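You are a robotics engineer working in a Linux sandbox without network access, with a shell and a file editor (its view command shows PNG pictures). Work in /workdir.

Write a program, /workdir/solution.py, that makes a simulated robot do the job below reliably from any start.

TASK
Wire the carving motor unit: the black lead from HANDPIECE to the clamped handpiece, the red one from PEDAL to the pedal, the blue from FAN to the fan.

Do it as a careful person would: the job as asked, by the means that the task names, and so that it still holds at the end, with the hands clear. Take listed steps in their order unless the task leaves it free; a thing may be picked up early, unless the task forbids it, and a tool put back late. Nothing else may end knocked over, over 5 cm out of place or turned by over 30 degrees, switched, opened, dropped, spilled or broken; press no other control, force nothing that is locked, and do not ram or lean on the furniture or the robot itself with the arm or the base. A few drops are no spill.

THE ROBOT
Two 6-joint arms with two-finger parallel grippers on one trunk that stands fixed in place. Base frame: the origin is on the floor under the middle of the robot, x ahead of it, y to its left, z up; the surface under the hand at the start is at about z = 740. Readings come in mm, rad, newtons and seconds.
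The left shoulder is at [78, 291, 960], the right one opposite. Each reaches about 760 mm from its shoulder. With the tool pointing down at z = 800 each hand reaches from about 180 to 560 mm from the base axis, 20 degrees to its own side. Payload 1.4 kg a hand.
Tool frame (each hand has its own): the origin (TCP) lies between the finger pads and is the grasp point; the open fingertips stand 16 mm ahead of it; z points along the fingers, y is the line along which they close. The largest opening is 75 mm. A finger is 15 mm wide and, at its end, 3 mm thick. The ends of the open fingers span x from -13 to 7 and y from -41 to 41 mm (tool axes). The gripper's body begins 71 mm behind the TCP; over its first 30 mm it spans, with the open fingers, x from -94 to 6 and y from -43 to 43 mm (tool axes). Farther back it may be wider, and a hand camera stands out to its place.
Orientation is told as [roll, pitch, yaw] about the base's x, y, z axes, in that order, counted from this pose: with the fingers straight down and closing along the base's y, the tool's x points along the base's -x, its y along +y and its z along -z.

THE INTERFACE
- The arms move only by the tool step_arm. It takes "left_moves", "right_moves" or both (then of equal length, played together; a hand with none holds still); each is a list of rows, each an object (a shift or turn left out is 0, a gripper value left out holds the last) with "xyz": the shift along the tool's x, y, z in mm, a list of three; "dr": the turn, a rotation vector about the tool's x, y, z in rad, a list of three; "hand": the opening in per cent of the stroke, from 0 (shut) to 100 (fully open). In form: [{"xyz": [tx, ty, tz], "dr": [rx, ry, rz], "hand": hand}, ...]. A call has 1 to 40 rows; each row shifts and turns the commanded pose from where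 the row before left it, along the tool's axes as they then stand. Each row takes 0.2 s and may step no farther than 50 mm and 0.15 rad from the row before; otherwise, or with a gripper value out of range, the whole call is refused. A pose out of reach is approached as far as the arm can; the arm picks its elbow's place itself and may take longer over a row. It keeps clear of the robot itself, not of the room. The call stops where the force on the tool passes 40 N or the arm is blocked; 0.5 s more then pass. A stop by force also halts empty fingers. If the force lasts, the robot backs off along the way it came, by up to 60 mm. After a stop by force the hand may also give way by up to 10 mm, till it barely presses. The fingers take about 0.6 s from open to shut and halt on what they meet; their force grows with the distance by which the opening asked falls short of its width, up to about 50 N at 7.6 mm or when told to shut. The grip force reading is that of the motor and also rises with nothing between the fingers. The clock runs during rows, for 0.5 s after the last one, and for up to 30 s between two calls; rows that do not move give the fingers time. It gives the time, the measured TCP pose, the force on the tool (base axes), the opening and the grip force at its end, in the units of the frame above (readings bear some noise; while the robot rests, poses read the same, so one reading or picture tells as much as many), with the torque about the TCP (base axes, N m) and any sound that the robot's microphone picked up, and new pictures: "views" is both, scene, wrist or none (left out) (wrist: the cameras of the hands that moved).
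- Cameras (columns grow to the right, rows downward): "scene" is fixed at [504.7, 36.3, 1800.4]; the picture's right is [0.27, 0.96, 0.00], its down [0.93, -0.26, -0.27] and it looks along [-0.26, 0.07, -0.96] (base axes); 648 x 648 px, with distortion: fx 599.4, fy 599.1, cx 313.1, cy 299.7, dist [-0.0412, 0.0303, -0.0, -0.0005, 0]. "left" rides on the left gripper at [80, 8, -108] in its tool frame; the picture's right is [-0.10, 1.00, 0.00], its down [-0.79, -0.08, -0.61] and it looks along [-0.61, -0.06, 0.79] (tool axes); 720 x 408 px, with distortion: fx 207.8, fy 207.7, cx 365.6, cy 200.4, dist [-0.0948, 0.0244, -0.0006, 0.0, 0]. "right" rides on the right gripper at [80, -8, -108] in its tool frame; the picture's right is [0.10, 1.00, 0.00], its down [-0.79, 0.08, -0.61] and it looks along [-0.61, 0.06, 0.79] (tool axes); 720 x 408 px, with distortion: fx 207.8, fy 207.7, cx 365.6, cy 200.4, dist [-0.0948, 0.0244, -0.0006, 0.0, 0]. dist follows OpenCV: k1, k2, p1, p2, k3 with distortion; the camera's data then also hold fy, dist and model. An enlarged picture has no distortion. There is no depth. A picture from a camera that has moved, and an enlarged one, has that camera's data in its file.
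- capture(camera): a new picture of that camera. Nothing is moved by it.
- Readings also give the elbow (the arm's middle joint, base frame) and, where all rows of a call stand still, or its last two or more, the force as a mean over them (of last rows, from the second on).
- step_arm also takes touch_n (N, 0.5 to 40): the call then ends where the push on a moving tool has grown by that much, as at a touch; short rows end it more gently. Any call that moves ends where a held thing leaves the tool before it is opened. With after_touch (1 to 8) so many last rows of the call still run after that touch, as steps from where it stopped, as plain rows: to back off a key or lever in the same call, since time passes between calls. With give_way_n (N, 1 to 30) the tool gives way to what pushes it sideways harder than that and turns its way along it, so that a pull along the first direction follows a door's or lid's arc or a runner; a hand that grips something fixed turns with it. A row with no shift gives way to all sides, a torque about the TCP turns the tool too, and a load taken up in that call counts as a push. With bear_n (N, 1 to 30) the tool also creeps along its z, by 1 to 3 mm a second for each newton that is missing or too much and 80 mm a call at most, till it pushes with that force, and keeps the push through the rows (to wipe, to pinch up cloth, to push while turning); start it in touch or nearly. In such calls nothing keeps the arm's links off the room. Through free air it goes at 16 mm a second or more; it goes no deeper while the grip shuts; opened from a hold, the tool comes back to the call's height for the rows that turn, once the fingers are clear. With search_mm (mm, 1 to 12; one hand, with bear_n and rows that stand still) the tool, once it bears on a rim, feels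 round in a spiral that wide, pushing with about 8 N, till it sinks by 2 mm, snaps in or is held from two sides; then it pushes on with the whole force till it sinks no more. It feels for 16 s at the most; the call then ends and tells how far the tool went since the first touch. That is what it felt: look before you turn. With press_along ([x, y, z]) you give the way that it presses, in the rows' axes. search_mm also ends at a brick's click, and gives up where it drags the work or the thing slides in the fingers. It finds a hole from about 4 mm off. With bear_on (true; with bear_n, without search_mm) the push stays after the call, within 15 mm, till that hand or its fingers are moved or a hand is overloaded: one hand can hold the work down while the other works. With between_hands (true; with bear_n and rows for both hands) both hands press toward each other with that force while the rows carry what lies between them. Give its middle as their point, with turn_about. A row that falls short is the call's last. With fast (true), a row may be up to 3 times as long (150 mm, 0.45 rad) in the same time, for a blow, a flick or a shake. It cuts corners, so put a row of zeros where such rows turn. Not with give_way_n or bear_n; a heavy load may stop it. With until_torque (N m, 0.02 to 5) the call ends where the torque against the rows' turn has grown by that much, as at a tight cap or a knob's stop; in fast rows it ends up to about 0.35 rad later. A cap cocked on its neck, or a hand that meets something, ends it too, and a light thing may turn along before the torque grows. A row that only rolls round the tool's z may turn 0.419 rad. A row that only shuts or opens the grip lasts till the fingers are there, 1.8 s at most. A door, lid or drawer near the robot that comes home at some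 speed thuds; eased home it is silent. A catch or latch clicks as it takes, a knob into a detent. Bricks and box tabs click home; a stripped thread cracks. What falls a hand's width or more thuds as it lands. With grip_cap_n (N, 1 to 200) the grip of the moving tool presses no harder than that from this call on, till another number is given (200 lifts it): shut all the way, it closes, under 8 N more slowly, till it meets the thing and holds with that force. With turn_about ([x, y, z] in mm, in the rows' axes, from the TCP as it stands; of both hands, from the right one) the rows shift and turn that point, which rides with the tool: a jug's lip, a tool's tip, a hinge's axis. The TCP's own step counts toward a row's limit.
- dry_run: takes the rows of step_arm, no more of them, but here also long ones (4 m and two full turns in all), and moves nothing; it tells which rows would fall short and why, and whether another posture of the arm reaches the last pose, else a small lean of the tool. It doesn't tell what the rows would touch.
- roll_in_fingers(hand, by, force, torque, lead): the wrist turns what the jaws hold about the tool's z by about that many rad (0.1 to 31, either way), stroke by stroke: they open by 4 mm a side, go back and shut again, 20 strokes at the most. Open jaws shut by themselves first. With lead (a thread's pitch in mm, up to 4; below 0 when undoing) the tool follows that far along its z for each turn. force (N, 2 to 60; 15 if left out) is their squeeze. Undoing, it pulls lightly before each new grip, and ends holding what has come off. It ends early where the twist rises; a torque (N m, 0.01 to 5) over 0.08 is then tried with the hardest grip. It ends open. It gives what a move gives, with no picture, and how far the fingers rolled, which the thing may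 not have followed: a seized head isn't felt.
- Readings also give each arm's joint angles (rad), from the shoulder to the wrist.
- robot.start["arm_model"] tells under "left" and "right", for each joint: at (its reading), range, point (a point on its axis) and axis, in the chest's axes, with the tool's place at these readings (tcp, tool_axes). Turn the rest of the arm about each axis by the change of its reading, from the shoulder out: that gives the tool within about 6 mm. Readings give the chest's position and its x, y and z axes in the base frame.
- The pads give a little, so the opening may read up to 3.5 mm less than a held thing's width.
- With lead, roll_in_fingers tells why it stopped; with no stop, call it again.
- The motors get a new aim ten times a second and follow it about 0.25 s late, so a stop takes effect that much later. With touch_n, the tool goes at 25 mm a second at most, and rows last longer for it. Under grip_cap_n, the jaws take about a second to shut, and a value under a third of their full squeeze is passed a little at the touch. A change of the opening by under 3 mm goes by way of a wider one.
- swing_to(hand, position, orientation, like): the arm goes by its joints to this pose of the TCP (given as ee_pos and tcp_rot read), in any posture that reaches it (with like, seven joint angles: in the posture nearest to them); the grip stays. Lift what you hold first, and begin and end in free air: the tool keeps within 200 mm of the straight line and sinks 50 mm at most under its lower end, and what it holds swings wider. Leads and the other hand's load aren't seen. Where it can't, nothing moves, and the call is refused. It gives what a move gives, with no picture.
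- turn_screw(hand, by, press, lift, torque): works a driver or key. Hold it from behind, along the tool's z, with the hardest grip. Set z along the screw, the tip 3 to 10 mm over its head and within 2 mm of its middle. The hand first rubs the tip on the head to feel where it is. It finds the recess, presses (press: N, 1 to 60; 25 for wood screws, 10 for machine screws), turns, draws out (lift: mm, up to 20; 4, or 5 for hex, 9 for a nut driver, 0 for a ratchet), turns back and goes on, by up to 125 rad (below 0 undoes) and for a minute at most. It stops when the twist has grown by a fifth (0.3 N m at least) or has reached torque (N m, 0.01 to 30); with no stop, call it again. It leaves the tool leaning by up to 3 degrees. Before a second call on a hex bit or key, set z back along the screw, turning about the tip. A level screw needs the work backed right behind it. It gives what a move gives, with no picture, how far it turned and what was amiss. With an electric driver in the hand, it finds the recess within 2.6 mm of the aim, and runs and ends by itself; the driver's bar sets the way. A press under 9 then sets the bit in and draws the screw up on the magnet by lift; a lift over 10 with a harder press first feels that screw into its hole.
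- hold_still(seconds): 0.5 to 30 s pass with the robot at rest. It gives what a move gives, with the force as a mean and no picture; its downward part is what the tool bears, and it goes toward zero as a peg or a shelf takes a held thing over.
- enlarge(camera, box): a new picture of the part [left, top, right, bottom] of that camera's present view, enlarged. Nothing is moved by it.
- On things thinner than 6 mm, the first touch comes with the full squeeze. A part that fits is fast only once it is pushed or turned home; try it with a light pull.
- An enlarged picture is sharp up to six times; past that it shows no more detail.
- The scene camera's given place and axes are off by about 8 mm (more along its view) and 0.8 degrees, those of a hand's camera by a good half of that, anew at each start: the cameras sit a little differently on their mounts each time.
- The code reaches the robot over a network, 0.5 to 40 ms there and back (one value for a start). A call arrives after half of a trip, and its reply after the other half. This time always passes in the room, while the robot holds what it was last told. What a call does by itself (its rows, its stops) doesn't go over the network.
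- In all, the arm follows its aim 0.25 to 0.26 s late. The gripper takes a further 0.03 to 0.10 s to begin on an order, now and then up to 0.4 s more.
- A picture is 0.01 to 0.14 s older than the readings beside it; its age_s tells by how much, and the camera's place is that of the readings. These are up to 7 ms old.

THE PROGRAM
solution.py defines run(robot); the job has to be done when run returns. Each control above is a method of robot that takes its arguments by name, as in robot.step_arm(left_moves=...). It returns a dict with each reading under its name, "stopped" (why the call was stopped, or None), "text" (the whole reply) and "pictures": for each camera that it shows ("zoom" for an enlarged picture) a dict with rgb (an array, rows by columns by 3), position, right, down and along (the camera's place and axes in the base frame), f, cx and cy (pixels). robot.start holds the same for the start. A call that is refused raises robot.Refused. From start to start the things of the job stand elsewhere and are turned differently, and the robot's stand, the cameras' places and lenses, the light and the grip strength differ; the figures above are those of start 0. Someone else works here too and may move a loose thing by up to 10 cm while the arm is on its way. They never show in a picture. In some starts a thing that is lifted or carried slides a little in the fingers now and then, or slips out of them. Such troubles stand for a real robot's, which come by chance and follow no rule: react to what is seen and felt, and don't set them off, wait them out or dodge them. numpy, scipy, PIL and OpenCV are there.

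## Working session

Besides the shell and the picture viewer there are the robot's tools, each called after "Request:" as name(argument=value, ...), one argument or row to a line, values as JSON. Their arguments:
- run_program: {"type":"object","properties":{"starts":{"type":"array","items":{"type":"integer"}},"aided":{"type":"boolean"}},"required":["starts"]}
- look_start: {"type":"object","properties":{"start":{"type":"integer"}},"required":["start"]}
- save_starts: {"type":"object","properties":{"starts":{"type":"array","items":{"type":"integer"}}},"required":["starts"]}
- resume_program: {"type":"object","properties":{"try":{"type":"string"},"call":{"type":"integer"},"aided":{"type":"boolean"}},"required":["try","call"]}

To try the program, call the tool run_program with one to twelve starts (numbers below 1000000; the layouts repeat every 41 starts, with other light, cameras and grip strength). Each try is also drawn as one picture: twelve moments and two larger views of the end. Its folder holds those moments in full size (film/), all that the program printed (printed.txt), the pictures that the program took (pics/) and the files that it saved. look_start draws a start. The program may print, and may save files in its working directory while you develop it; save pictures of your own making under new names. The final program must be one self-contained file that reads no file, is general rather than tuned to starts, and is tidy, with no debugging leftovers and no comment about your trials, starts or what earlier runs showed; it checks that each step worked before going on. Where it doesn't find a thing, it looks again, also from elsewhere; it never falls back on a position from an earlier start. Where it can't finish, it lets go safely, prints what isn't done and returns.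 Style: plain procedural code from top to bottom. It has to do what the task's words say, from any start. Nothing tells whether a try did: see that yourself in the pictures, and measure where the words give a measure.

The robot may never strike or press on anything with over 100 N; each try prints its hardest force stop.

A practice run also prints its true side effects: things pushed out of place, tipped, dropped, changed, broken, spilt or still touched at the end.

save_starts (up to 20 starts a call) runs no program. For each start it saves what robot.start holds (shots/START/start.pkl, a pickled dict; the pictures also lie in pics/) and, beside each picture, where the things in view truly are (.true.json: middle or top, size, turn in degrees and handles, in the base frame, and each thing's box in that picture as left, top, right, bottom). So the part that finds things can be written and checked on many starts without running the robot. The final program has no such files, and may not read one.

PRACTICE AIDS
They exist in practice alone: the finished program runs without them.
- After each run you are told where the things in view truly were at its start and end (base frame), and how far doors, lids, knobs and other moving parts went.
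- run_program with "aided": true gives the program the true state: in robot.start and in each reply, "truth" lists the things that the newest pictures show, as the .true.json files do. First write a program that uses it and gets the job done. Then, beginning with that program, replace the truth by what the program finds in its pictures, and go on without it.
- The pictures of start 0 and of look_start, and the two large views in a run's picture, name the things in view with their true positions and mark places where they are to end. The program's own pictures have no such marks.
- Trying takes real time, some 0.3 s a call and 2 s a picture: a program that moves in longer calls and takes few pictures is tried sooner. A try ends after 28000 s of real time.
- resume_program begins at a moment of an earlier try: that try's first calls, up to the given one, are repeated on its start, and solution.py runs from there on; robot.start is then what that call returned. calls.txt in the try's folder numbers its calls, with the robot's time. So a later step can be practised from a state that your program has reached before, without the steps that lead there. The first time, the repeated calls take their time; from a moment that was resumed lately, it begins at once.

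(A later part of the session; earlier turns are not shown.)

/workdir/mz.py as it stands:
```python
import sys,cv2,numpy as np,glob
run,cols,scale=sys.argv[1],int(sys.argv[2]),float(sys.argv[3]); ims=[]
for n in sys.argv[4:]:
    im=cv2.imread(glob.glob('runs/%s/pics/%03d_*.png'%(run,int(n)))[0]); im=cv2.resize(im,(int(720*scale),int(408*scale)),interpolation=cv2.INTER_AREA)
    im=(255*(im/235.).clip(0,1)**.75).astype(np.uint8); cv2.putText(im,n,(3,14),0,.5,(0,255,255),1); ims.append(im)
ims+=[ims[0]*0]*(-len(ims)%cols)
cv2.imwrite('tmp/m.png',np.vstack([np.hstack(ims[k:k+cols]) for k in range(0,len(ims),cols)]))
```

```bash
cd /workdir && cat src/e_plan.py src/y_setup.py src/z_main.py src/dev.py src/devtrace.py
```

```text
# ---------------------------------------------------------------- planning

def room_from_leads(points, skip=None):
    """Distance on the bench from each point to the nearest lead, but for the one skipped."""
    mapped = np.vstack([[[9999, 9999]]] + [state["map"][colour] for colour in LEADS if colour != skip])
    return cKDTree(mapped).query(points[..., :2])[0]


def usable(hand, places, attitudes, margin, boxes=None):
    """Which of the tool poses the arm reaches with that much room round it."""
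    angles, reached = postures(hand, places, attitudes)
    reached[reached] = clearance(hand, angles[reached], OPEN, boxes or obstacles()) > margin
    return reached


def grasp_poses(grasp, middles, yaws):
    """For plugs lying so: where the TCP grips each, where it first looks from, and the tool's axes."""
    frames = attitude(0, np.asarray(yaws) + grasp["flip"], grasp["roll"]) @ FINGERS_DOWN
    axes = frames @ attitude(grasp["lean"])
    forward, up = frames[..., 0], frames[..., 2]
    height = grasp["lift"] + tip_depth(axes, 2 * PLUG_HALF[1]) - PLUG_HALF[2]
    places = middles - grasp["ahead"] * forward + up * (height / up[..., 2])[..., None]
    return places, places + 75 * up + max(0, 25 - 0.7 * grasp["lean"]) * forward, axes


def graspable(grasp, middles, yaws, margin=5):
    """Which of the plugs lying so can be gripped with that grasp."""
    places, overs, axes = grasp_poses(grasp, np.reshape(middles, (-1, 3)), np.atleast_1d(yaws))
    good = np.ones(len(places), bool)
    for share in (0, 1, 0.3, 0.6):
        if good.any():
            good[good] = usable(grasp["hand"], (places + share * (overs - places))[good], axes[good], margin)
    return good


def surely_graspable(grasp, plug):
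    return graspable(grasp, [plug["middle"]] * 2, [plug["yaw"] - 3, plug["yaw"] + 3]).all()


def mishaps(grasp):
    """How often a like grasp has failed since the last plug went in."""
    return sum(other["hand"] == grasp["hand"] and abs(other["lean"] - grasp["lean"]) < 4 for other in state["failed"])


def plugging_grasps(name):
    """The grasps with which a hand can press a plug home into the socket, best first."""
    socket, grasps = state["sockets"][name], []
    for hand in sorted(SIDE, key=lambda hand: -SIDE[hand] * socket[1]):
        for lean in (36, 44, 27, 48, 18):
            for ahead in (15, 18):
                grasp = {"hand": hand, "lean": lean, "ahead": ahead, "roll": 0, "flip": 0, "lift": 0}
                place, _, axes = grasp_poses(dict(grasp, lean=lean + NOSE_UP), socket - PLUG_HALF[0] * X, 0)
                if usable(hand, place + [[0, 0, 0], [-30, 0, 0], [-30, 27, 32], [-30, -27, 32]], [axes] * 4, 5).all():
                    grasps.append(grasp)
                    break
    return sorted(grasps, key=lambda grasp: (mishaps(grasp), grasp["ahead"]))


def room_for_fingers(colour, middles, yaws):
    """Distance from the axis of each plug lying so to the other leads."""
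    along = attitude(0, np.atleast_1d(yaws))[:, None, :, 0] * np.linspace(-16, 20, 7)[:, None]
    return room_from_leads(np.reshape(middles, (-1, 1, 3)) + along, colour).min(1)


def plan_plugging(plug, name):
    """A grasp that takes the plug straight into the socket, or None.  Other leads matter less after each shift."""
    if room_for_fingers(plug["colour"], plug["middle"], plug["yaw"])[0] < OPEN / 2 + 3 - 5 * len(state["laid"]):
        return None
    return next((grasp for grasp in plugging_grasps(name) if surely_graspable(grasp, plug)), None)


def shifting_grasps(plug):
    """The grasps that can lift the plug where it lies, with the fingertips above other leads: (cost, grasp)."""
    along, across, crowding = heading(plug["yaw"]), heading(plug["yaw"] + 90), {}
    for offset in (0, -5, 5, -9, 9):
        pads = grid(plug["middle"], along, np.array([-6, 0, 6]) + offset, across, [-8, 0, 8])
        crowding[offset] = abs(offset) + 6 * max(0, 5 - room_from_leads(pads, plug["colour"]).min())
    offset = min(crowding, key=crowding.get)
    grasps = []
    choices = itertools.product(SIDE, (0, 15, 30, 45), (0, 12, -12, 24, -24), (0, 180), (4, 8.5))
    for hand, lean, roll, flip, lift in choices:
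        grasp = {"hand": hand, "lean": lean, "ahead": 2 + lean / 10 + (offset if flip else -offset),
                 "roll": roll, "flip": flip, "lift": lift - abs(roll) / 8}
        grasps.append((1.5 * abs(roll) + flip / 4 + abs(lean - 15) / 3 + 20 * (lift - 4) + 25 * mishaps(grasp), grasp))
    return sorted(grasps, key=lambda pair: pair[0])


def resting_spots(plug, name):
    """Where the plug might be laid so that it can be gripped for its socket: middles, headings and costs."""
    forward, aside, turned = np.meshgrid([-240, -180, -120, -80, -50, -30, -15, 0, 20, 40, 60, 80, 100, 120, 140, 170],
                                         [-140, -110, -85, -65, -45, -22, 0, 22, 45, 65, 85, 110, 140],
                                         np.arange(-120, 121, 15))
    middles = plug["middle"] + np.outer(forward, heading(plug["yaw"])) + np.outer(aside, heading(plug["yaw"] + 90))
    yaws = plug["yaw"] + turned.ravel()
    # The springy cable trails behind a plug drawn aside; pushed back, it bows and turns the plug to the devices.
    pushed, drawn = np.maximum(0, -forward), np.maximum(0, forward)
    trailing = np.degrees(np.arctan2(aside, 110 + np.abs(aside) / 2 + drawn))
    strain = turned - trailing + np.clip(plug["yaw"] + trailing, -5.5 * np.sqrt(pushed), 5.5 * np.sqrt(pushed))
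    anchored = partner(name) in state["plugged"]
    costs = (pushed + 0.4 * drawn + 0.6 * np.abs(aside) + strain ** 2 / (3 if anchored else 8)).ravel()
    free = on_bench(middles, 40) & ~at_devices(middles, 18)
    fits, roomy = np.zeros((2, len(yaws)), bool)
    for grasp, (good, margin) in itertools.product(plugging_grasps(name), ((fits, 8), (roomy, 17))):
        untried = free & ~good & (costs < 500) & (np.cos(np.radians(yaws)) > -0.7)
        if untried.any():
            good[untried] = graspable(grasp, middles[untried], yaws[untried], margin)
    costs += ndimage.convolve1d(1.0 - fits.reshape(turned.shape), [10, 45, 60, 45, 10]).ravel() + 50 * ~roomy
    costs += 2 * ~fits * np.linalg.norm(middles - state["sockets"][name] + 55 * X, axis=1)
    for laid in state["laid"]:
        costs += 150 * (np.linalg.norm(middles - laid["middle"], axis=1) + np.abs(yaws - laid["yaw"]) < 30)
    costs += 6 * np.maximum(0, 28 - room_for_fingers(plug["colour"], middles, yaws))
    costs += 60 * strands_between(middles[:, 1], name, 20)
    if anchored:
        spans = np.linalg.norm(middles - state["sockets"][partner(name)] + 40 * X, axis=1)
        costs += 2 * np.maximum(0, spans - LEAD_REACH)
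    best = np.flatnonzero(free)[np.argsort(costs[free])[:200]]
    return middles[best], yaws[best], costs[best]


def plan_shift(plug, name):
    """How to lay the plug where it can be gripped for its socket: the grasp and the plug as laid, or None."""
    state["laid"].append(plug)
    middles, yaws, costs = resting_spots(plug, name)
    best, least = None, np.inf
    for cost, grasp in shifting_grasps(plug):
        hopeful = np.flatnonzero(costs + cost < least)
        if len(hopeful) and surely_graspable(grasp, plug):
            hopeful = hopeful[graspable(dict(grasp, roll=0), middles[hopeful], yaws[hopeful], 8)]
            if len(hopeful):
                spot = hopeful[costs[hopeful].argmin()]
                best, least = (grasp, dict(plug, middle=middles[spot], yaw=yaws[spot])), cost + costs[spot]
    return best


def landing_spot(name, aside):
    """Where to lay a hanging plug before its socket, toward the given side: free of other leads and easy to grip."""
    spots = grid(under(name), X, [-70, -60, -85, -100, -120], aside, [45, 20, 70]).reshape(-1, 3)
    yaws = np.full(len(spots), -25 * aside[1])
    merit = np.minimum(room_for_fingers(colour_for(name), spots, yaws), 30) - np.arange(len(spots))
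    merit += 30 * np.any([graspable(grasp, spots, yaws, 12) for grasp in plugging_grasps(name)], axis=0)
    merit += 100 * on_bench(spots, 60)
    for earlier in state["landings"]:
        merit -= 20 * (np.linalg.norm(spots - earlier, axis=1) < 20)
    state["landings"].append(spots[merit.argmax()])
    return state["landings"][-1]


def under(name):
    """The middle of a plug that lay on the bench right under the socket."""
    return np.r_[state["sockets"][name][:2], BENCH + PLUG_HALF[2]]


def colour_for(name):
    return next(colour for colour, pair in LEADS.items() if name in pair)


def partner(name):
    return next(pair[1 - pair.index(name)] for pair in LEADS.values() if name in pair)


def strands_between(y, name, margin=0):
    """How many plugged-in cable ends cross the bench between y and both sockets of this socket's lead."""
    low, high = sorted(state["sockets"][end][1] for end in (name, partner(name)))
    strands, y = np.array([state["sockets"][other][1] for other in state["plugged"]]), np.asarray(y)[..., None]
    return ((y - margin < strands) & (strands < low) | (high < strands) & (strands < y + margin)).sum(-1)


def is_lost(name, assigned):
    """Whether the plug for this socket is out of sight, or lies where no hand can grip it."""
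    plug = assigned.get(name)
    return plug is None or not any(surely_graspable(grasp, plug) for _, grasp in shifting_grasps(plug))


def is_trapped(name, assigned):
    """Whether the plug for this socket is lost, or lies beyond a lead that is plugged in."""
    return is_lost(name, assigned) or strands_between(assigned[name]["middle"][1], name, 30) > 0


def assign_plugs(loose):
    """Which loose plug is for which free socket: the shortest ways in all.  Its cable stands in for an unseen plug."""
    assigned = {}
    for colour, pair in LEADS.items():
        free = [name for name in pair if name not in state["plugged"]]
        places = [plug["middle"][:2] for plug in loose[colour]]
        if len(state["map"][colour]):
            places.append(np.median(state["map"][colour], axis=0))
        orders = list(itertools.permutations(free))
        ways = [sum(np.sum((place - state["sockets"][name][:2]) ** 2) for name, place in zip(names, places))
                for names in orders]
        assigned.update(zip(orders[np.argmin(ways)], loose[colour]))
    return assigned


# ---------------------------------------------------------------- the job

def prepare(robot):
    """Begin with each arm as its model tells, and nothing known of the bench."""
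    start = robot.start
    state.clear()
    state.update(robot=robot, angles={}, sounds="", sockets={}, plugged={}, failed=[], laid=[], landings=[],
                 map={colour: np.zeros((0, 2)) for colour in LEADS})
    note(start)
    chest, chest_axes = np.array(start["chest position"]), np.array(start["chest axes"])
    for hand in SIDE:
        given = {key: np.array(value, float) for key, value in start["arm_model"][hand].items()}
        model = {"at": given["at"][JOINTS], "range": given["range"][JOINTS],
                 "point": chest + given["point"][JOINTS] @ chest_axes, "axis": unit(given["axis"][JOINTS] @ chest_axes),
                 "tcp": chest + given["tcp"] @ chest_axes,
                 "tool": turn(turn_vector((given["tool_axes"] @ chest_axes).T))}
        lens = start["pictures"][hand]
        tcp, axes = read_pose(hand)
        camera = turn(turn_vector(axes.T @ np.array([lens["right"], lens["down"], lens["along"]]).T))
        own = dict(model=model, lens=lens, mount=((lens["position"] - tcp) @ axes, camera), errors=np.zeros(18),
                   aim=(tcp, axes), aim_known=True, command=state["angles"][hand], lag=np.tile(FRICTION_LAG, (2, 1)),
                   edges=[], tips=[], sightings=[], touches=[])
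        for key, value in own.items():
            state.setdefault(key, {})[hand] = value


def next_socket(assigned, tries):
    """The socket to fill next: of the first unfinished lead, the one whose plug is easier to take."""
    def difficulty(name):
        if name not in assigned:
            return 2500 + 300 * tries[name]
        return (1500 * is_trapped(name, assigned) + 500 * (plan_plugging(assigned[name], name) is None)
                + 300 * tries[name] + abs(assigned[name]["middle"][1] - state["sockets"][name][1]))

    for pair in LEADS.values():
        free = [name for name in pair if name not in state["plugged"]]
        if free:
            return min(free, key=difficulty)
    return None


def wire_up():
    """Plug the leads in, one after the other, looking the bench over before each step and after the last."""
    tries, view = dict.fromkeys(ORDER, 0), 0
    for _ in range(ROUNDS):
        assigned = assign_plugs(map_bench(VIEW_SHIFTS[view % len(VIEW_SHIFTS)]))
        name = next_socket(assigned, tries)
        if name is None:
            return
        tries[name] += 1
        view = 0 if name in assigned else view + 1
        if view == 1:
            continue
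        if tries[name] % 5 and not is_lost(name, assigned):
            held = take(name, assigned[name], lay_first=tries[name] % 5 == 3)
        else:
            # A plug that can't be had is laid anew, by hoisting the lead at its other end.
            name = partner(name)
            held = unplug(name) if name in state["plugged"] else name in assigned and take(name, assigned[name])
        if held:
            connect(name, *held)


def get_bearings():
    """Calibrate the arms, and find the sockets and the bench; False if a socket can't be found."""
    for hand in SIDE:
        park(hand)
    for hand in SIDE:
        look_round(hand)
    if not any(survey_sockets(np.array(shift)) for shift in VIEW_SHIFTS):
        return False
    map_bench()
    for hand in SIDE:
        touch_bench(hand)
    return True


def withdraw():
    """Put down what is still held and take both hands clear, the lower one first."""
    for hand in sorted(SIDE, key=lambda hand: tool_pose(hand)[0][2]):
        if holds_plug(hand):
            travel(hand, under("HANDPIECE") + [-90, 0, 20], attitude(30), pace=15)
            let_go(hand, 60 * Z)
        park(hand)


def run(robot):
    prepare(robot)
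    try:
        if get_bearings():
            wire_up()
        else:
            print("The six sockets were not all found.")
    except robot.Refused as refusal:
        print("The robot refused a call:", refusal)
    withdraw()
    for name in ORDER:
        if name not in state["plugged"]:
            print(f"Not done: the {colour_for(name)} lead is not in the socket {name}.")


# ================= development harness
import pickle as _pickle, time as _time, traceback as _tb, copy as _copy, sys as _sys
np.set_printoptions(precision=1, suppress=True, linewidth=200)
_LOG = []
_OUT = open('trace.txt', 'w')
def _say(*a): print(*a, file=_OUT, flush=True)
def _snap():
    return _copy.deepcopy({k: v for k, v in state.items() if k not in ('robot', 'lens', 'reply')})
class _Rec:
    def __init__(s, r): s.r = r; s.start = r.start; s.Refused = r.Refused; s.n = 0; s.truth = r.start.get('truth'); s.known = {t['name']: t for t in s.truth or []}
    def __getattr__(s, name):
        def f(**k):
            r = getattr(s.r, name)(**k); s.n += 1
            if r.get('pictures') and 'truth' in r: s.truth = r['truth']; s.known.update({t['name']: t for t in s.truth})
            _LOG.append(dict(kind='call', n=s.n, name=name, args=k, reply={a: b for a, b in r.items() if a != 'pictures'}, command=_copy.deepcopy(state.get('command')), errors=_copy.deepcopy(state.get('errors')), stack=[x.name for x in _tb.extract_stack()[-8:-1]]))
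            extra = [l for l in r['text'].split('\n') if not l.startswith(('time', 'left_', 'right_', 'chest', 'stops so far')) and 'joints allow' not in l]
            if extra and name not in ('enlarge', 'capture'): _say('   #%d' % s.n, r.get('time'), [e[:170] for e in extra])
            return r
        return f
_shoot = shoot
def shoot(hand, points=None):
    p = _shoot(hand, points)
    d = dict(p); d['rgb'] = cv2.imencode('.png', p['rgb'])[1]
    _LOG.append(dict(kind='pic', n=state['robot'].n, by=_sys._getframe(1).f_code.co_name, pic=d, points=points, truth=state['robot'].truth, gap=finger_gap(hand), errors=_copy.deepcopy(state['errors']), sockets=_copy.deepcopy(state['sockets']), plugged=dict(state['plugged'])))
    return p
def _short(v):
    if isinstance(v, np.ndarray):
        if v.shape == (3, 3): return 'att' + str(Rotation.from_matrix(v @ FINGERS_DOWN).as_euler('yxz', degrees=True).round())
        return str(v) if v.size < 8 else 'arr'
    if isinstance(v, dict): return 'pic' if 'rgb' in v else '{' + ','.join('%s:%s' % (k, _short(x)) for k, x in v.items()) + '}'
    if isinstance(v, (list, tuple)): return '(' + ', '.join(_short(x) for x in v) + ')'
    if isinstance(v, (float, np.floating)): return '%.2f' % v
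    return str(v)
def _trace(name):
    f = globals()[name]
    def g(*a, **k):
        r = f(*a, **k)
        _say('#%d t=%.0f %s(%s) -> %s' % (state['robot'].n, state['reply']['time'], name, ', '.join(x for x in a if isinstance(x, str)), _short(r)[:700]))
        if name in _AFTER: _AFTER[name](r, *a, **k)
        return r
    globals()[name] = g
_AFTER = {}
exec(open('/workdir/src/devtrace.py').read())
_run = run
def run(robot):
    t = _time.time(); c = _time.process_time()
    try: _run(_Rec(robot)); _verdict(state["robot"])
    except Exception: print(_tb.format_exc()[-600:]); _say(_tb.format_exc())
    print('real %.0f s, cpu %.0f s, pics %d' % (_time.time() - t, _time.process_time() - c, sum(e['kind'] == 'pic' for e in _LOG)))
    _pickle.dump(dict(start=robot.start, log=_LOG, state=_snap()), open('log.pkl', 'wb'))
def _true(colour, near):
    L = [t for t in state['robot'].truth or [] if t['name'] == colour + ' plug']
    return min(L, key=lambda t: np.linalg.norm(np.array(t['centre']) - near)) if L else None
def _tsock():
    h = state['sockets']['HANDPIECE']; x0 = round((h[0] + 62.5 - 21) / 50) * 50 + 21; y0 = round((h[1] - 10) / 50) * 50 + 10
    return {k: np.array(v) for k, v in dict(HANDPIECE=(x0-62.5,y0,780),PEDAL=(x0-62.5,y0-78,780),FAN=(x0-62.5,y0+78,780),handpiece=(x0-96.5,y0-210,785),pedal=(x0-72.5,y0-350,764),fan=(x0-47.5,y0+225,772)).items()}
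def _after_look(r, hand, plug, *a):
    t = _true(plug['colour'], plug['middle'])
    if t: _say('      true', t['centre'], t['tilt'], 'err', None if r is None else r['middle'] - t['centre'])
def _after_line(r, hand, tip, target, axes):
    name = min(state['sockets'], key=lambda n: np.linalg.norm(state['sockets'][n] - target))
    e = dict(kind='aim', n=state['robot'].n, name=name, hand=hand, tip=tip, target=target, pose=tool_pose(hand), true=None, tsock=_tsock()[name], sock=state['sockets'][name])
    if state['robot'].truth:
        shoot(hand, corners(target, [30, 30, 20]))
        t = e['true'] = _true([c for c, p in LEADS.items() if name in p][0], target)
        if t: _say('      true tip', np.array(t['centre']) + [25, 0, 0] - _tsock()[name], t['tilt'], 'model', pin_place(hand, tip) - state['sockets'][name])
    _LOG.append(e)
def _after_press(r, hand, tip, hole, axes):
    aim = [e for e in _LOG if e['kind'] == 'aim'][-1]; r = aim['ok'] = 'snap' in ''.join(str(e['reply'].get('heard', '')) for e in _LOG if e['kind'] == 'call' and e['n'] > aim['n']).split('pop')[-1]
    calls = [e for e in _LOG if e['kind'] == 'call' and e['n'] > aim['n'] and e['name'] == 'step_arm']
    tcp, ax, _, _ = chain(hand, np.array([c['reply'][hand + '_joint angles'] for c in calls])[:, JOINTS])
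    aim['path'] = tcp + ax @ tip - hole
    _say('      path', ' '.join('%.1f,%.0f,%.0f%s' % (*p, '*' * ('heard' in c['reply'])) for p, c in zip(aim['path'], calls)))
def _after_gap(r, hand, gap):
    tcp, axes = tool_pose(hand)
    _say('      pose', _short((tcp, axes)), 'tip z %.1f' % (tcp[2] - tip_depth(axes, 14) - BENCH))
def _after_pick(r, plug, grasp): _say('      grasp', list(grasp.values()))
_AFTER.update(pick=_after_pick, look_near=_after_look, line_up=_after_line, press_home=_after_press, set_gap=_after_gap)
for _n in 'survey_sockets map_bench look_near sight_socket next_socket plan_shift straddle landing_spot hoist unplug pick line_up press_home set_gap'.split(): _trace(_n)
def _verdict(robot):
    aims = [e for e in _LOG if e['kind'] == 'aim']
    print('t=%.0f' % state['reply']['time'], 'maps', sum(e['kind'] == 'pic' and e['by'] == 'map_bench' for e in _LOG) // 2, 'presses', [sum(e['name'] == n for e in aims) for n in ORDER])
```

```bash
cd /workdir && cat src/f_handle.py; ls runs/041_start36 runs/041_start36/pics; cat runs/041_start36/printed.txt; cat runs/041_start40/printed.txt
```

```text
# ---------------------------------------------------------------- handling

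def holds_plug(hand):
    """Whether the fingers stand as far apart as a plug is wide, across its flats or its edges."""
    return 11.5 < finger_gap(hand) < 21


def let_go(hand, rise):
    """Open the fingers and draw the hand away by rise."""
    set_gap(hand, OPEN)
    place, axes = tool_pose(hand)
    move(hand, place + rise, axes, pace=15)


def approach(plug, grasp):
    """Bring the hand over the plug, following it if it lies elsewhere; how to grip it then, or None."""
    hand = grasp["hand"]
    park(OTHER[hand])
    for _ in range(3):
        _, over, axes = grasp_poses(grasp, plug["middle"], plug["yaw"])
        travel(hand, over, axes, gap=OPEN)
        expected, plug = plug, look_near(hand, plug)
        if plug is None:
            break
        yaws = plug["yaw"] + np.array([0, 5, -5, 10, -10])
        good = graspable(grasp, [plug["middle"]] * len(yaws), yaws, 1)
        if not good.any():
            break
        plug["yaw"] = yaws[good.argmax()]
        off = np.linalg.norm(plug["middle"] - expected["middle"])
        if off < 15 and heading(plug["yaw"]) @ heading(expected["yaw"]) > 0.96:
            return plug
    return None


def straddle(plug, grasp):
    """Lower the open fingers round the plug; its middle, judged by where they meet the bench, or None."""
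    hand, middle = grasp["hand"], plug["middle"]
    place, over, axes = grasp_poses(grasp, middle, plug["yaw"])
    sight = camera_poses(hand, state["angles"][hand])[0][0] - middle
    for _ in range(3):
        move(hand, place + 0.3 * (over - place), axes, pace=15)
        if abs((tool_pose(hand)[0] - place) @ axes[:, 1]) < 3:
            break
    if grasp["lift"]:
        move(hand, place - Z, axes, pace=6)
        return middle
    touch_down(hand, place, axes)
    level = tip_height(hand)
    if level > 2 * PLUG_HALF[2] - 2:
        return None
    # An arm that sags is nearer to the bench than it reads, and so is the plug along the line of sight.
    nearer = sight / sight[2] * np.clip(level - 1.5, -3, 5) * [1, 1, 0]
    aim = place + level * Z
    for _ in range(2):
        miss = (tool_pose(hand)[0] - place - nearer) @ heading(plug["yaw"])
        if abs(miss) < 2:
            break
        aim = aim - 0.7 * miss * heading(plug["yaw"])
        follow(hand, line_path(hand, [(aim + 14 * Z, axes), (aim, axes)], 6), rest=3)
    return np.r_[(middle + nearer)[:2], BENCH + level + GRIP_HEIGHT]


def seize(hand, middle, yaw):
    """Shut the fingers on a plug that lies so; gives its middle and direction in the tool frame."""
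    set_gap(hand, 0)
    tcp, axes = tool_pose(hand)
    return (middle - tcp) @ axes * [1, 0, 1], unit(heading(yaw) @ axes * [1, 0, 1])


def pick(plug, grasp):
    """Grip the plug and lift it a little; how it sits in the hand, or None with the hand empty."""
    hand, plug = grasp["hand"], approach(plug, grasp)
    if plug:
        place, over, axes = grasp_poses(grasp, plug["middle"], plug["yaw"])
        middle = straddle(plug, grasp)
        grip = None if middle is None else seize(hand, middle, plug["yaw"])
        if holds_plug(hand):
            move(hand, place + 0.45 * (over - place), axes, pace=12)
        if holds_plug(hand):
            return grip
        let_go(hand, over - tool_pose(hand)[0])
    state["failed"].append(grasp)
    return None


def lay_down(grasp, plug, grip):
    """Lay the held plug as plug tells; how it then lies, or None."""
    hand = grasp["hand"]
    place, over, axes = grasp_poses(dict(grasp, roll=0), plug["middle"], plug["yaw"])
    place[2] = max(place[2], (plug["middle"] - axes @ grip[0])[2])
    carry(hand, place + 0.4 * (over - place), axes, pace=15)
    move(hand, place, axes, pace=10)
    let_go(hand, over - place)
    state["laid"].append(plug)
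    seen = look_near(hand, plug)
    return seen if seen and heading(seen["yaw"]) @ heading(plug["yaw"]) > 0 else None


def aloft(hand, spot, height):
    """A pose that lets the held lead hang with its lower end so high over the spot."""
    place = np.r_[spot[:2], BENCH + LEAD_HANG + height]
    attitudes = attitude(np.arange(85, 116, 10), bearing(place - state["model"][hand]["point"][0]) / 2)
    reached = postures(hand, [place] * len(attitudes), attitudes)[1]
    return place, attitudes[reached.argmax() if reached.any() else -1]


def hoist(name, grasp):
    """Lift the lead clear of the others by the plug held for this socket; lay its other plug before its own socket."""
    hand, socket, home = grasp["hand"], state["sockets"][name], state["sockets"][partner(name)]
    aside = np.sign(socket[1] - home[1]) * Y
    spot = landing_spot(partner(name), aside) + (25 + grasp["lean"] / 2) * X
    travel(hand, *aloft(hand, socket - 60 * X - 50 * aside, 150), pace=20, touch_n=SNAG)
    if not holds_plug(hand):
        return
    travel(hand, *aloft(hand, spot, 100), pace=10)
    # The hanging plug has to stop swinging before it is set down.
    note(state["robot"].hold_still(seconds=8))
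    move(hand, *aloft(hand, spot + 10 * aside, -95), pace=8)
    travel(hand, np.array([socket[0] - 70, home[1], BENCH + 210]) + 235 * aside, attitude(grasp["lean"]), pace=15)


def pin_place(hand, tip):
    tcp, axes = tool_pose(hand)
    return tcp + axes @ tip


def line_up(hand, tip, target, axes):
    """Glide the pin's tip along the socket's axis to the target; gives how far beside it the tip ends."""
    offset = np.zeros(3)
    for _ in range(4):
        place = target + offset - axes @ tip
        follow(hand, line_path(hand, [(place - 16 * X, axes), (place, axes)], 6), rest=4)
        miss = (pin_place(hand, tip) - target) * [0, 1, 1]
        if np.linalg.norm(miss) < 1.2:
            break
        offset = np.clip(offset - 0.7 * miss, -6, 6)
    return np.linalg.norm(miss)


def strained(hand, tip, targets, axes, forces):
    """Postures with the pin's tip at the targets, the soft joints set ahead by what these forces along x bend them."""
    angles, _ = postures(hand, targets - axes @ tip, [axes] * len(targets))
    tcp, now, points, directions = chain(hand, angles)
    return angles + jacobian(tcp + now @ tip, points, directions)[:, 0] * np.array(forces)[:, None] / STIFFNESS


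def snapped(mark):
    """Whether a plug has been heard to snap in since that mark in the sounds, and not to pop out again."""
    return "snap" in state["sounds"][mark:].split("pop")[-1]


def press_home(hand, tip, hole, lean):
    """Feel for the socket with the lined-up plug, and press and rock it till it snaps.

    Then try it with a light pull, and press it to the bottom once more.
    """
    ahead = state["command"][hand] - state["angles"][hand]
    mark = len(state["sounds"])

    def push(depths, forces, rock=0):
        axes = attitude(min(lean + rock, STEEPEST))
        command(hand, strained(hand, tip, hole + np.outer(depths, X), axes, forces) + ahead, rest=1)
        return pin_place(hand, tip) - hole

    def ease(depth, force, rock):
        return push(depth - np.array([0.1, 0.25]) * force, [force / 2, 0], rock)[0]

    at = push([-4], [0.3])
    for depth in np.arange(-1.5, 22, 2.5):
        before, at = at, push([depth], [0.3])
        if depth - at[0] > 2 and at[0] - before[0] < 1.2:
            break
    else:
        return
    for force, rock in PRESSES:
        at = push(at[0] + np.array([1, 2]), [force - 2, force], rock)
        if snapped(mark) or np.linalg.norm(at[1:]) > 4 + force / 4 or "force" in str(state["reply"]["stopped"]):
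            break
    seated = ease(at[0], force, rock)
    if snapped(mark):
        push([seated - 1], [-3], rock)
        at = push(np.linspace(seated, at[0], 4), np.linspace(0, force, 4), rock)
        ease(at[0], force, rock)


def plug_in(name, grasp, grip):
    """Carry the held plug to the socket and press it in; True once it has snapped in and is let go."""
    hand, (middle, direction) = grasp["hand"], grip
    tip = middle + (PLUG_HALF[0] + PIN) * direction
    lean = np.degrees(np.arctan2(direction[2], -direction[0])) + NOSE_UP
    leans = lean - np.array([0, 2, 4, 6])
    lean = leans[postures(hand, state["sockets"][name] - 25 * X - attitude(leans) @ tip, attitude(leans))[1].argmax()]
    socket = sight_socket(hand, name, tip, attitude(lean))
    mark = len(state["sounds"])
    for across, up in AIMS:
        if socket is None or not holds_plug(hand):
            break
        hole = socket + [0, SIDE[hand] * (YIELD[hand] + across), up]
        if line_up(hand, tip, hole - 7 * X, attitude(lean)) < 4 and holds_plug(hand):
            press_home(hand, tip, hole, lean)
        if snapped(mark):
            state["plugged"][name] = grasp, pin_place(hand, tip) - (PLUG_HALF[0] + PIN) * X
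            state.update(failed=[], laid=[])
            let_go(hand, np.array([-15, 0, 60]))
            return True
        place, now = tool_pose(hand)
        move(hand, place + (hole - pin_place(hand, tip) - 18) * X, now, pace=8, rest=0)
    return False


def unplug(name):
    """Pull a plug out again, gripping it as it was put in: the grasp and how it sits in the hand, or None."""
    grasp, middle = state["plugged"].pop(name)
    hand = grasp["hand"]
    place, over, axes = grasp_poses(grasp, middle, 0)
    park(OTHER[hand])
    travel(hand, over, axes, gap=OPEN)
    move(hand, place, axes, pace=8)
    grip = seize(hand, middle, 0)
    axes, seat, mark = tool_pose(hand)[1], pin_place(hand, grip[0]), len(state["sounds"])
    for depth, force in PULLS:
        if holds_plug(hand) and "pop" not in state["sounds"][mark:]:
            shares = np.array([0.6, 1])
            command(hand, strained(hand, grip[0], seat + np.outer(shares * depth, X), axes, shares * force), rest=1)
    if "pop" not in state["sounds"][mark:]:
        state["plugged"][name] = grasp, middle
    elif holds_plug(hand):
        move(hand, place - 50 * X, axes, pace=12)
        return grasp, grip
    let_go(hand, over - tool_pose(hand)[0])
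    return None


def take(name, plug, lay_first=False):
    """Grip a plug for its socket, laying it elsewhere first if need be: the grasp and how it is held, or None."""
    grasp = None if lay_first else plan_plugging(plug, name)
    if grasp is None:
        plan = plan_shift(plug, name)
        grip = plan and pick(plug, plan[0])
        plug = grip and lay_down(*plan, grip)
        grasp = plug and plan_plugging(plug, name)
    grip = grasp and pick(plug, grasp)
    return grip and (grasp, grip)


def connect(name, grasp, grip):
    """Put the held plug into the socket, or else back on the bench."""
    if partner(name) not in state["plugged"]:
        hoist(name, grasp)
    if plug_in(name, grasp, grip):
        return
    if not holds_plug(grasp["hand"]):
        let_go(grasp["hand"], -15 * X)
        return
    state["failed"].append(grasp)
    below = {"colour": colour_for(name), "middle": under(name) - 70 * X, "yaw": 0}
    middles, yaws, costs = resting_spots(below, name)
    spot = np.argmin(costs + 1000 * ~graspable(grasp, middles, yaws, 8))
    lay_down(grasp, dict(below, middle=middles[spot], yaw=yaws[spot]), grip)


runs/041_start36:
calls.txt
film
film.png
pics
printed.txt
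solution.py

runs/041_start36/pics:
000_left.json
000_left.png
000_right.json
000_right.png
000_scene.json
000_scene.png
005_zoom.json
005_zoom.png
007_left.json
007_left.png
010_left.json
010_left.png
012_left.json
012_left.png
015_zoom.json
015_zoom.png
017_right.json
017_right.png
020_right.json
020_right.png
022_right.json
022_right.png
025_left.json
025_left.png
026_zoom.json
026_zoom.png
028_left.json
028_left.png
029_zoom.json
029_zoom.png
031_left.json
031_left.png
032_zoom.json
032_zoom.png
036_right.json
036_right.png
037_zoom.json
037_zoom.png
040_right.json
040_right.png
041_zoom.json
041_zoom.png
043_right.json
043_right.png
044_zoom.json
044_zoom.png
048_left.json
048_left.png
049_zoom.json
049_zoom.png
051_left.json
051_left.png
052_zoom.json
052_zoom.png
054_left.json
054_left.png
055_zoom.json
055_zoom.png
059_right.json
059_right.png
060_zoom.json
060_zoom.png
063_right.json
063_right.png
064_zoom.json
064_zoom.png
066_right.json
066_right.png
067_zoom.json
067_zoom.png
071_left.json
071_left.png
072_zoom.json
072_zoom.png
074_left.json
074_left.png
075_zoom.json
075_zoom.png
077_left.json
077_left.png
078_zoom.json
078_zoom.png
082_right.json
082_right.png
083_zoom.json
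083_zoom.png
086_right.json
086_right.png
087_zoom.json
087_zoom.png
089_right.json
089_right.png
090_zoom.json
090_zoom.png
The six sockets were not all found.
Not done: the black lead is not in the socket HANDPIECE.
Not done: the black lead is not in the socket handpiece.
Not done: the red lead is not in the socket PEDAL.
Not done: the red lead is not in the socket pedal.
Not done: the blue lead is not in the socket FAN.
Not done: the blue lead is not in the socket fan.
Not done: the red lead is not in the socket PEDAL.
Not done: the blue lead is not in the socket FAN.
Not done: the blue lead is not in the socket fan.
```

```bash
cd /workdir && python mz.py 041_start36 2 1 26 29 32 37 41 44
```

```text
(no output)
```

View /workdir/tmp/m.png

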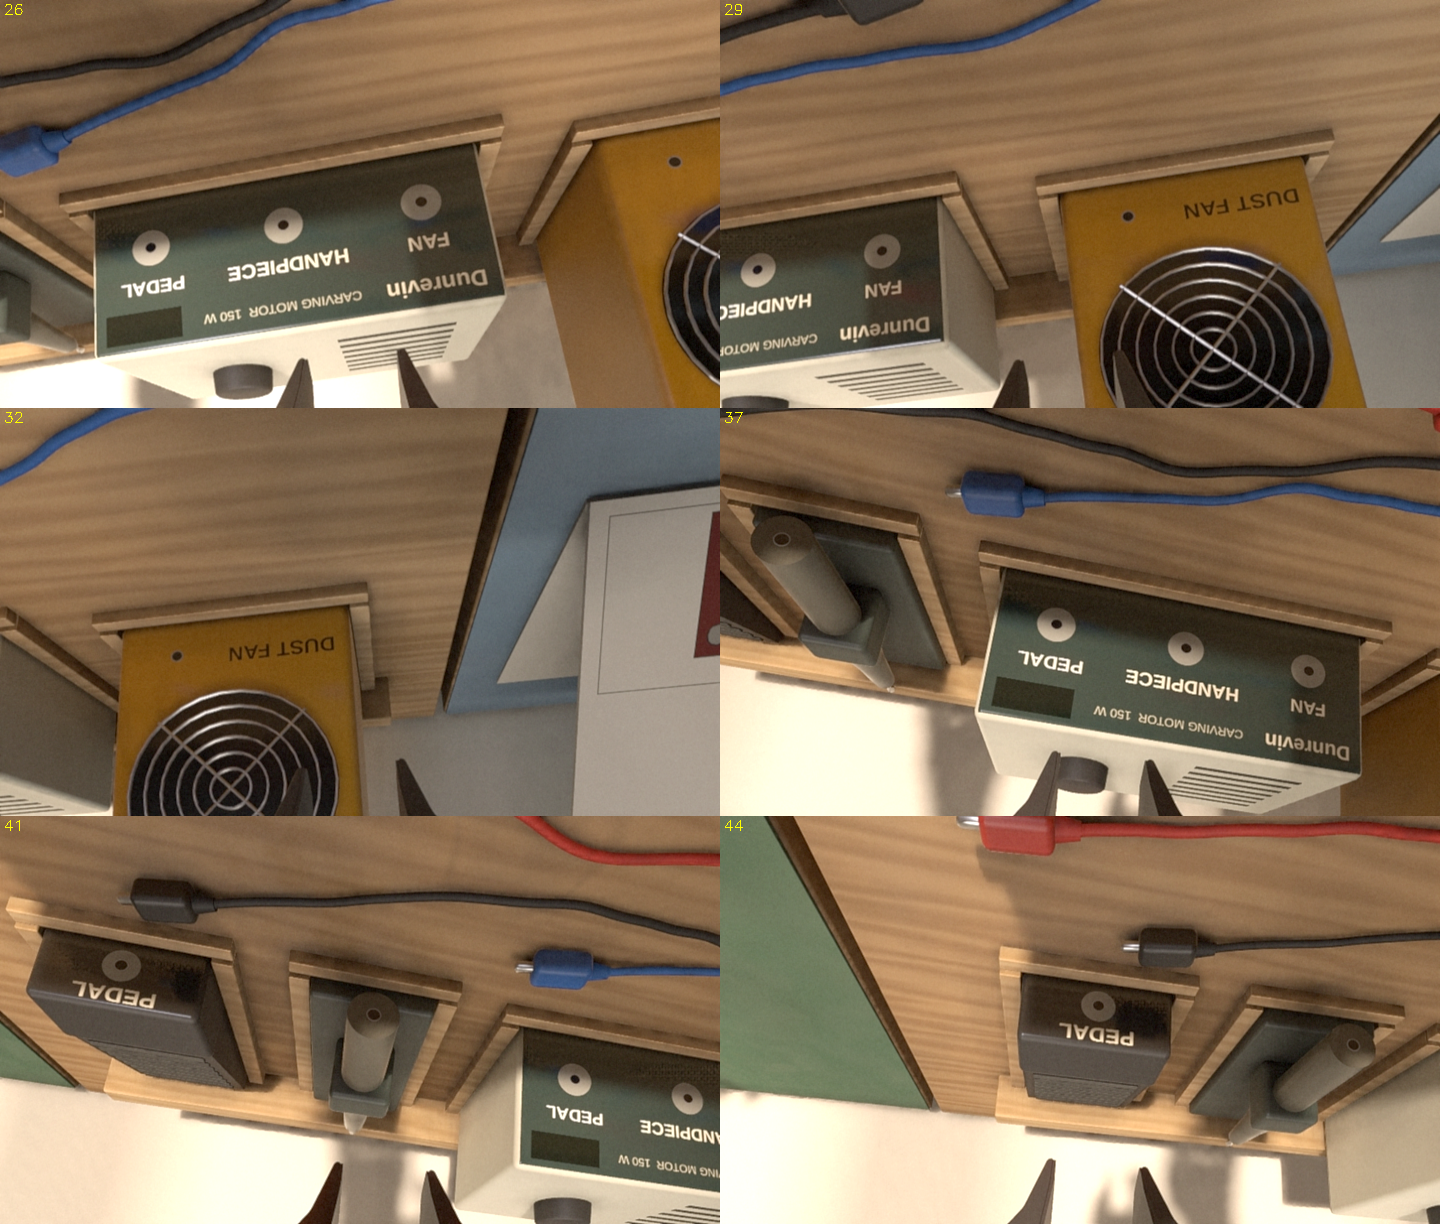

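View /workdir/runs/041_start40/film.png

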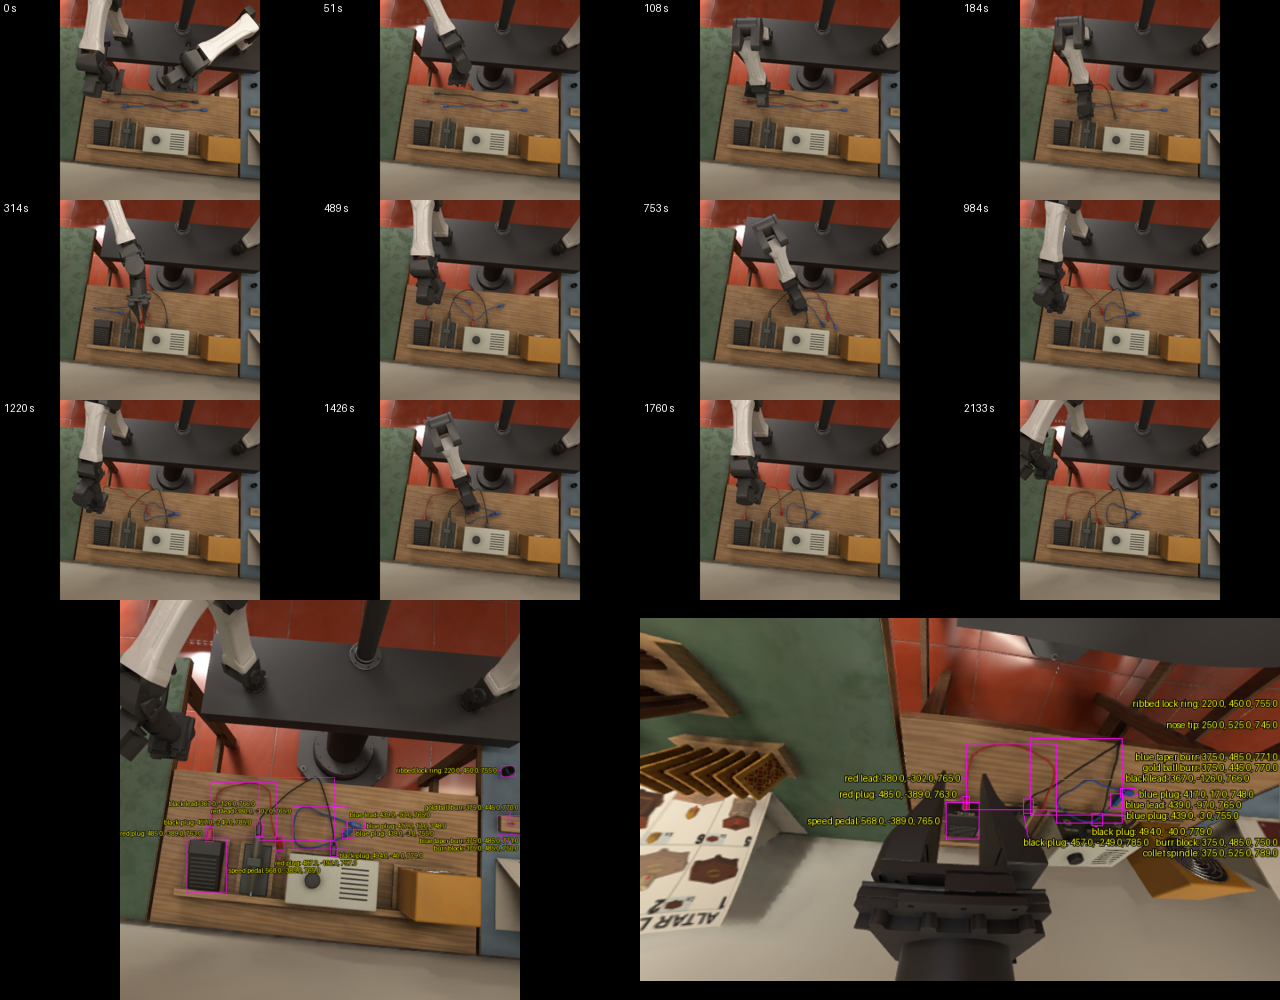

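```bash
cd /workdir && head -5 runs/041_start40/calls.txt | cut -c1-300; grep -c . runs/041_start40/calls.txt; grep -n -i "snap\|pop\|thud\|stop" runs/041_start40/calls.txt | cut -c1-160 | head -60; ls runs/041_start40/pics/*.png | xargs -n1 basename | cut -d_ -f1 | tr '\n' ' '; cat runs/041_start40/pics/026_zoom.json
```

```text
1 3.4 s step_arm
2 5.3 s step_arm
3 8.1 s step_arm
4 8.1 s enlarge
5 11.6 s step_arm
1122
000 000 000 005 008 011 013 016 018 021 023 026 027 029 030 032 033 037 038 041 042 044 045 049 051 071 073 077 096 098 1105 1107 1110 1123 1125 117 120 123 136 138 157 159 163 178 180 205 208 212 222 224 245 247 250 260 262 264 268 270 279 282 284 287 297 299 301 304 314 316 318 321 331 333 335 338 359 361 398 400 403 406 424 426 449 451 454 456 458 460 462 466 468 470 472 474 477 479 481 496 498 555 558 561 563 565 567 569 573 575 577 580 582 584 586 588 591 593 595 597 600 614 616 672 675 678 687 689 698 700 702 704 710 712 714 717 719 721 723 725 728 730 732 741 743 753 755 757 759 876 878 880 883 885 887 889 891 905 907 927 929 932 934 936 938 940 943 945 947 951 953 955 957 959 962 971 973 cat: runs/041_start40/pics/026_zoom.json: No such file or directory
```

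```bash
cd /workdir && python mz.py 041_start40 4 0.55 49 51 117 120 123 157 159 163 205 208 212 245 247 250 260 262 264 268 270 279 282 284 287 297 299 301 304 314
```

```text
(no output)
```

View /workdir/tmp/m.png

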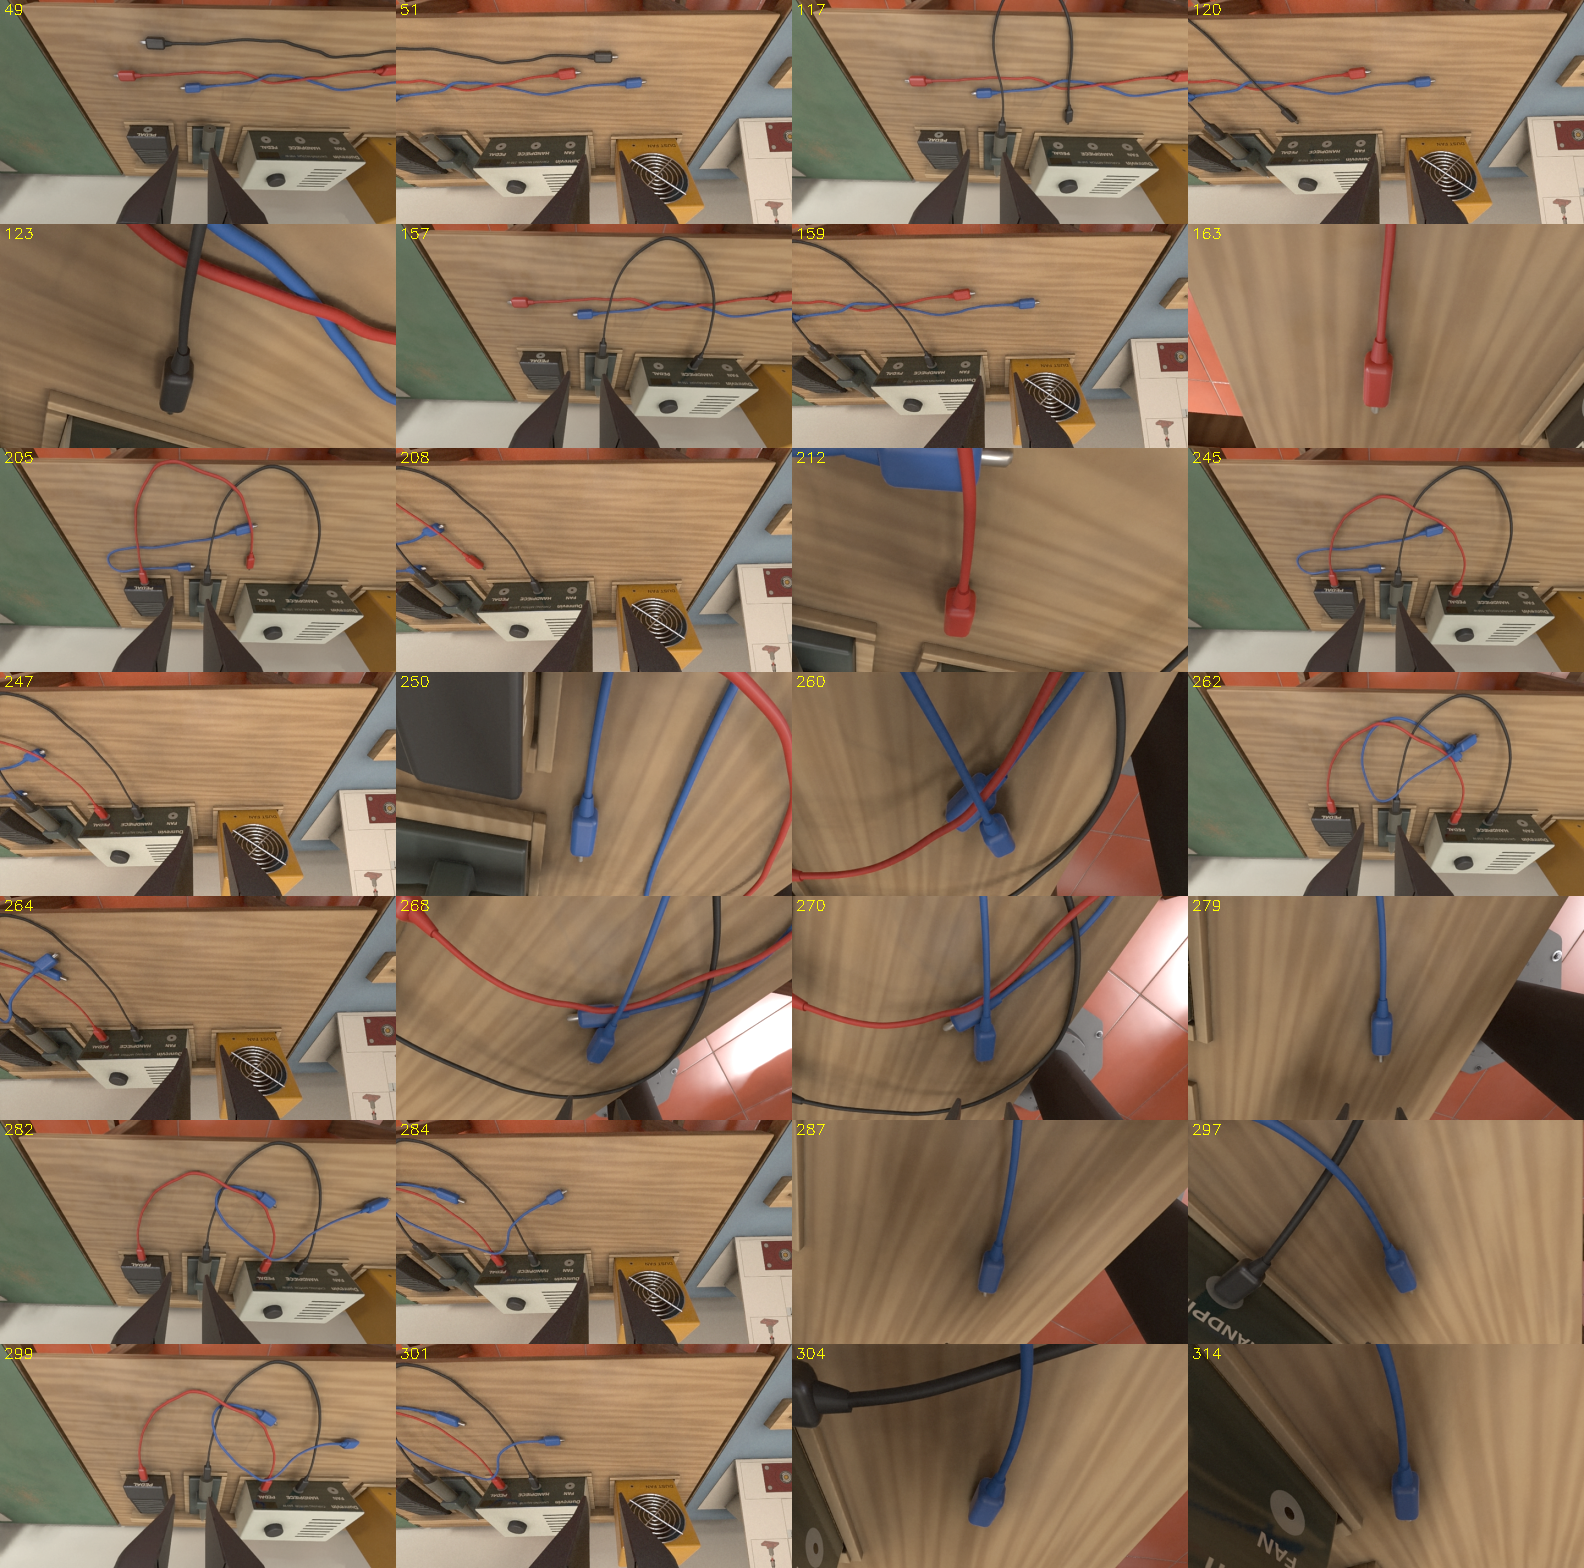

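```bash
cd /workdir && python mz.py 041_start40 4 0.55 316 318 321 331 333 335 338 359 361 398 400 403 406 424 426 449 451 454 456 458 460 462 466 468 470 472 474 477
```

```text
(no output)
```

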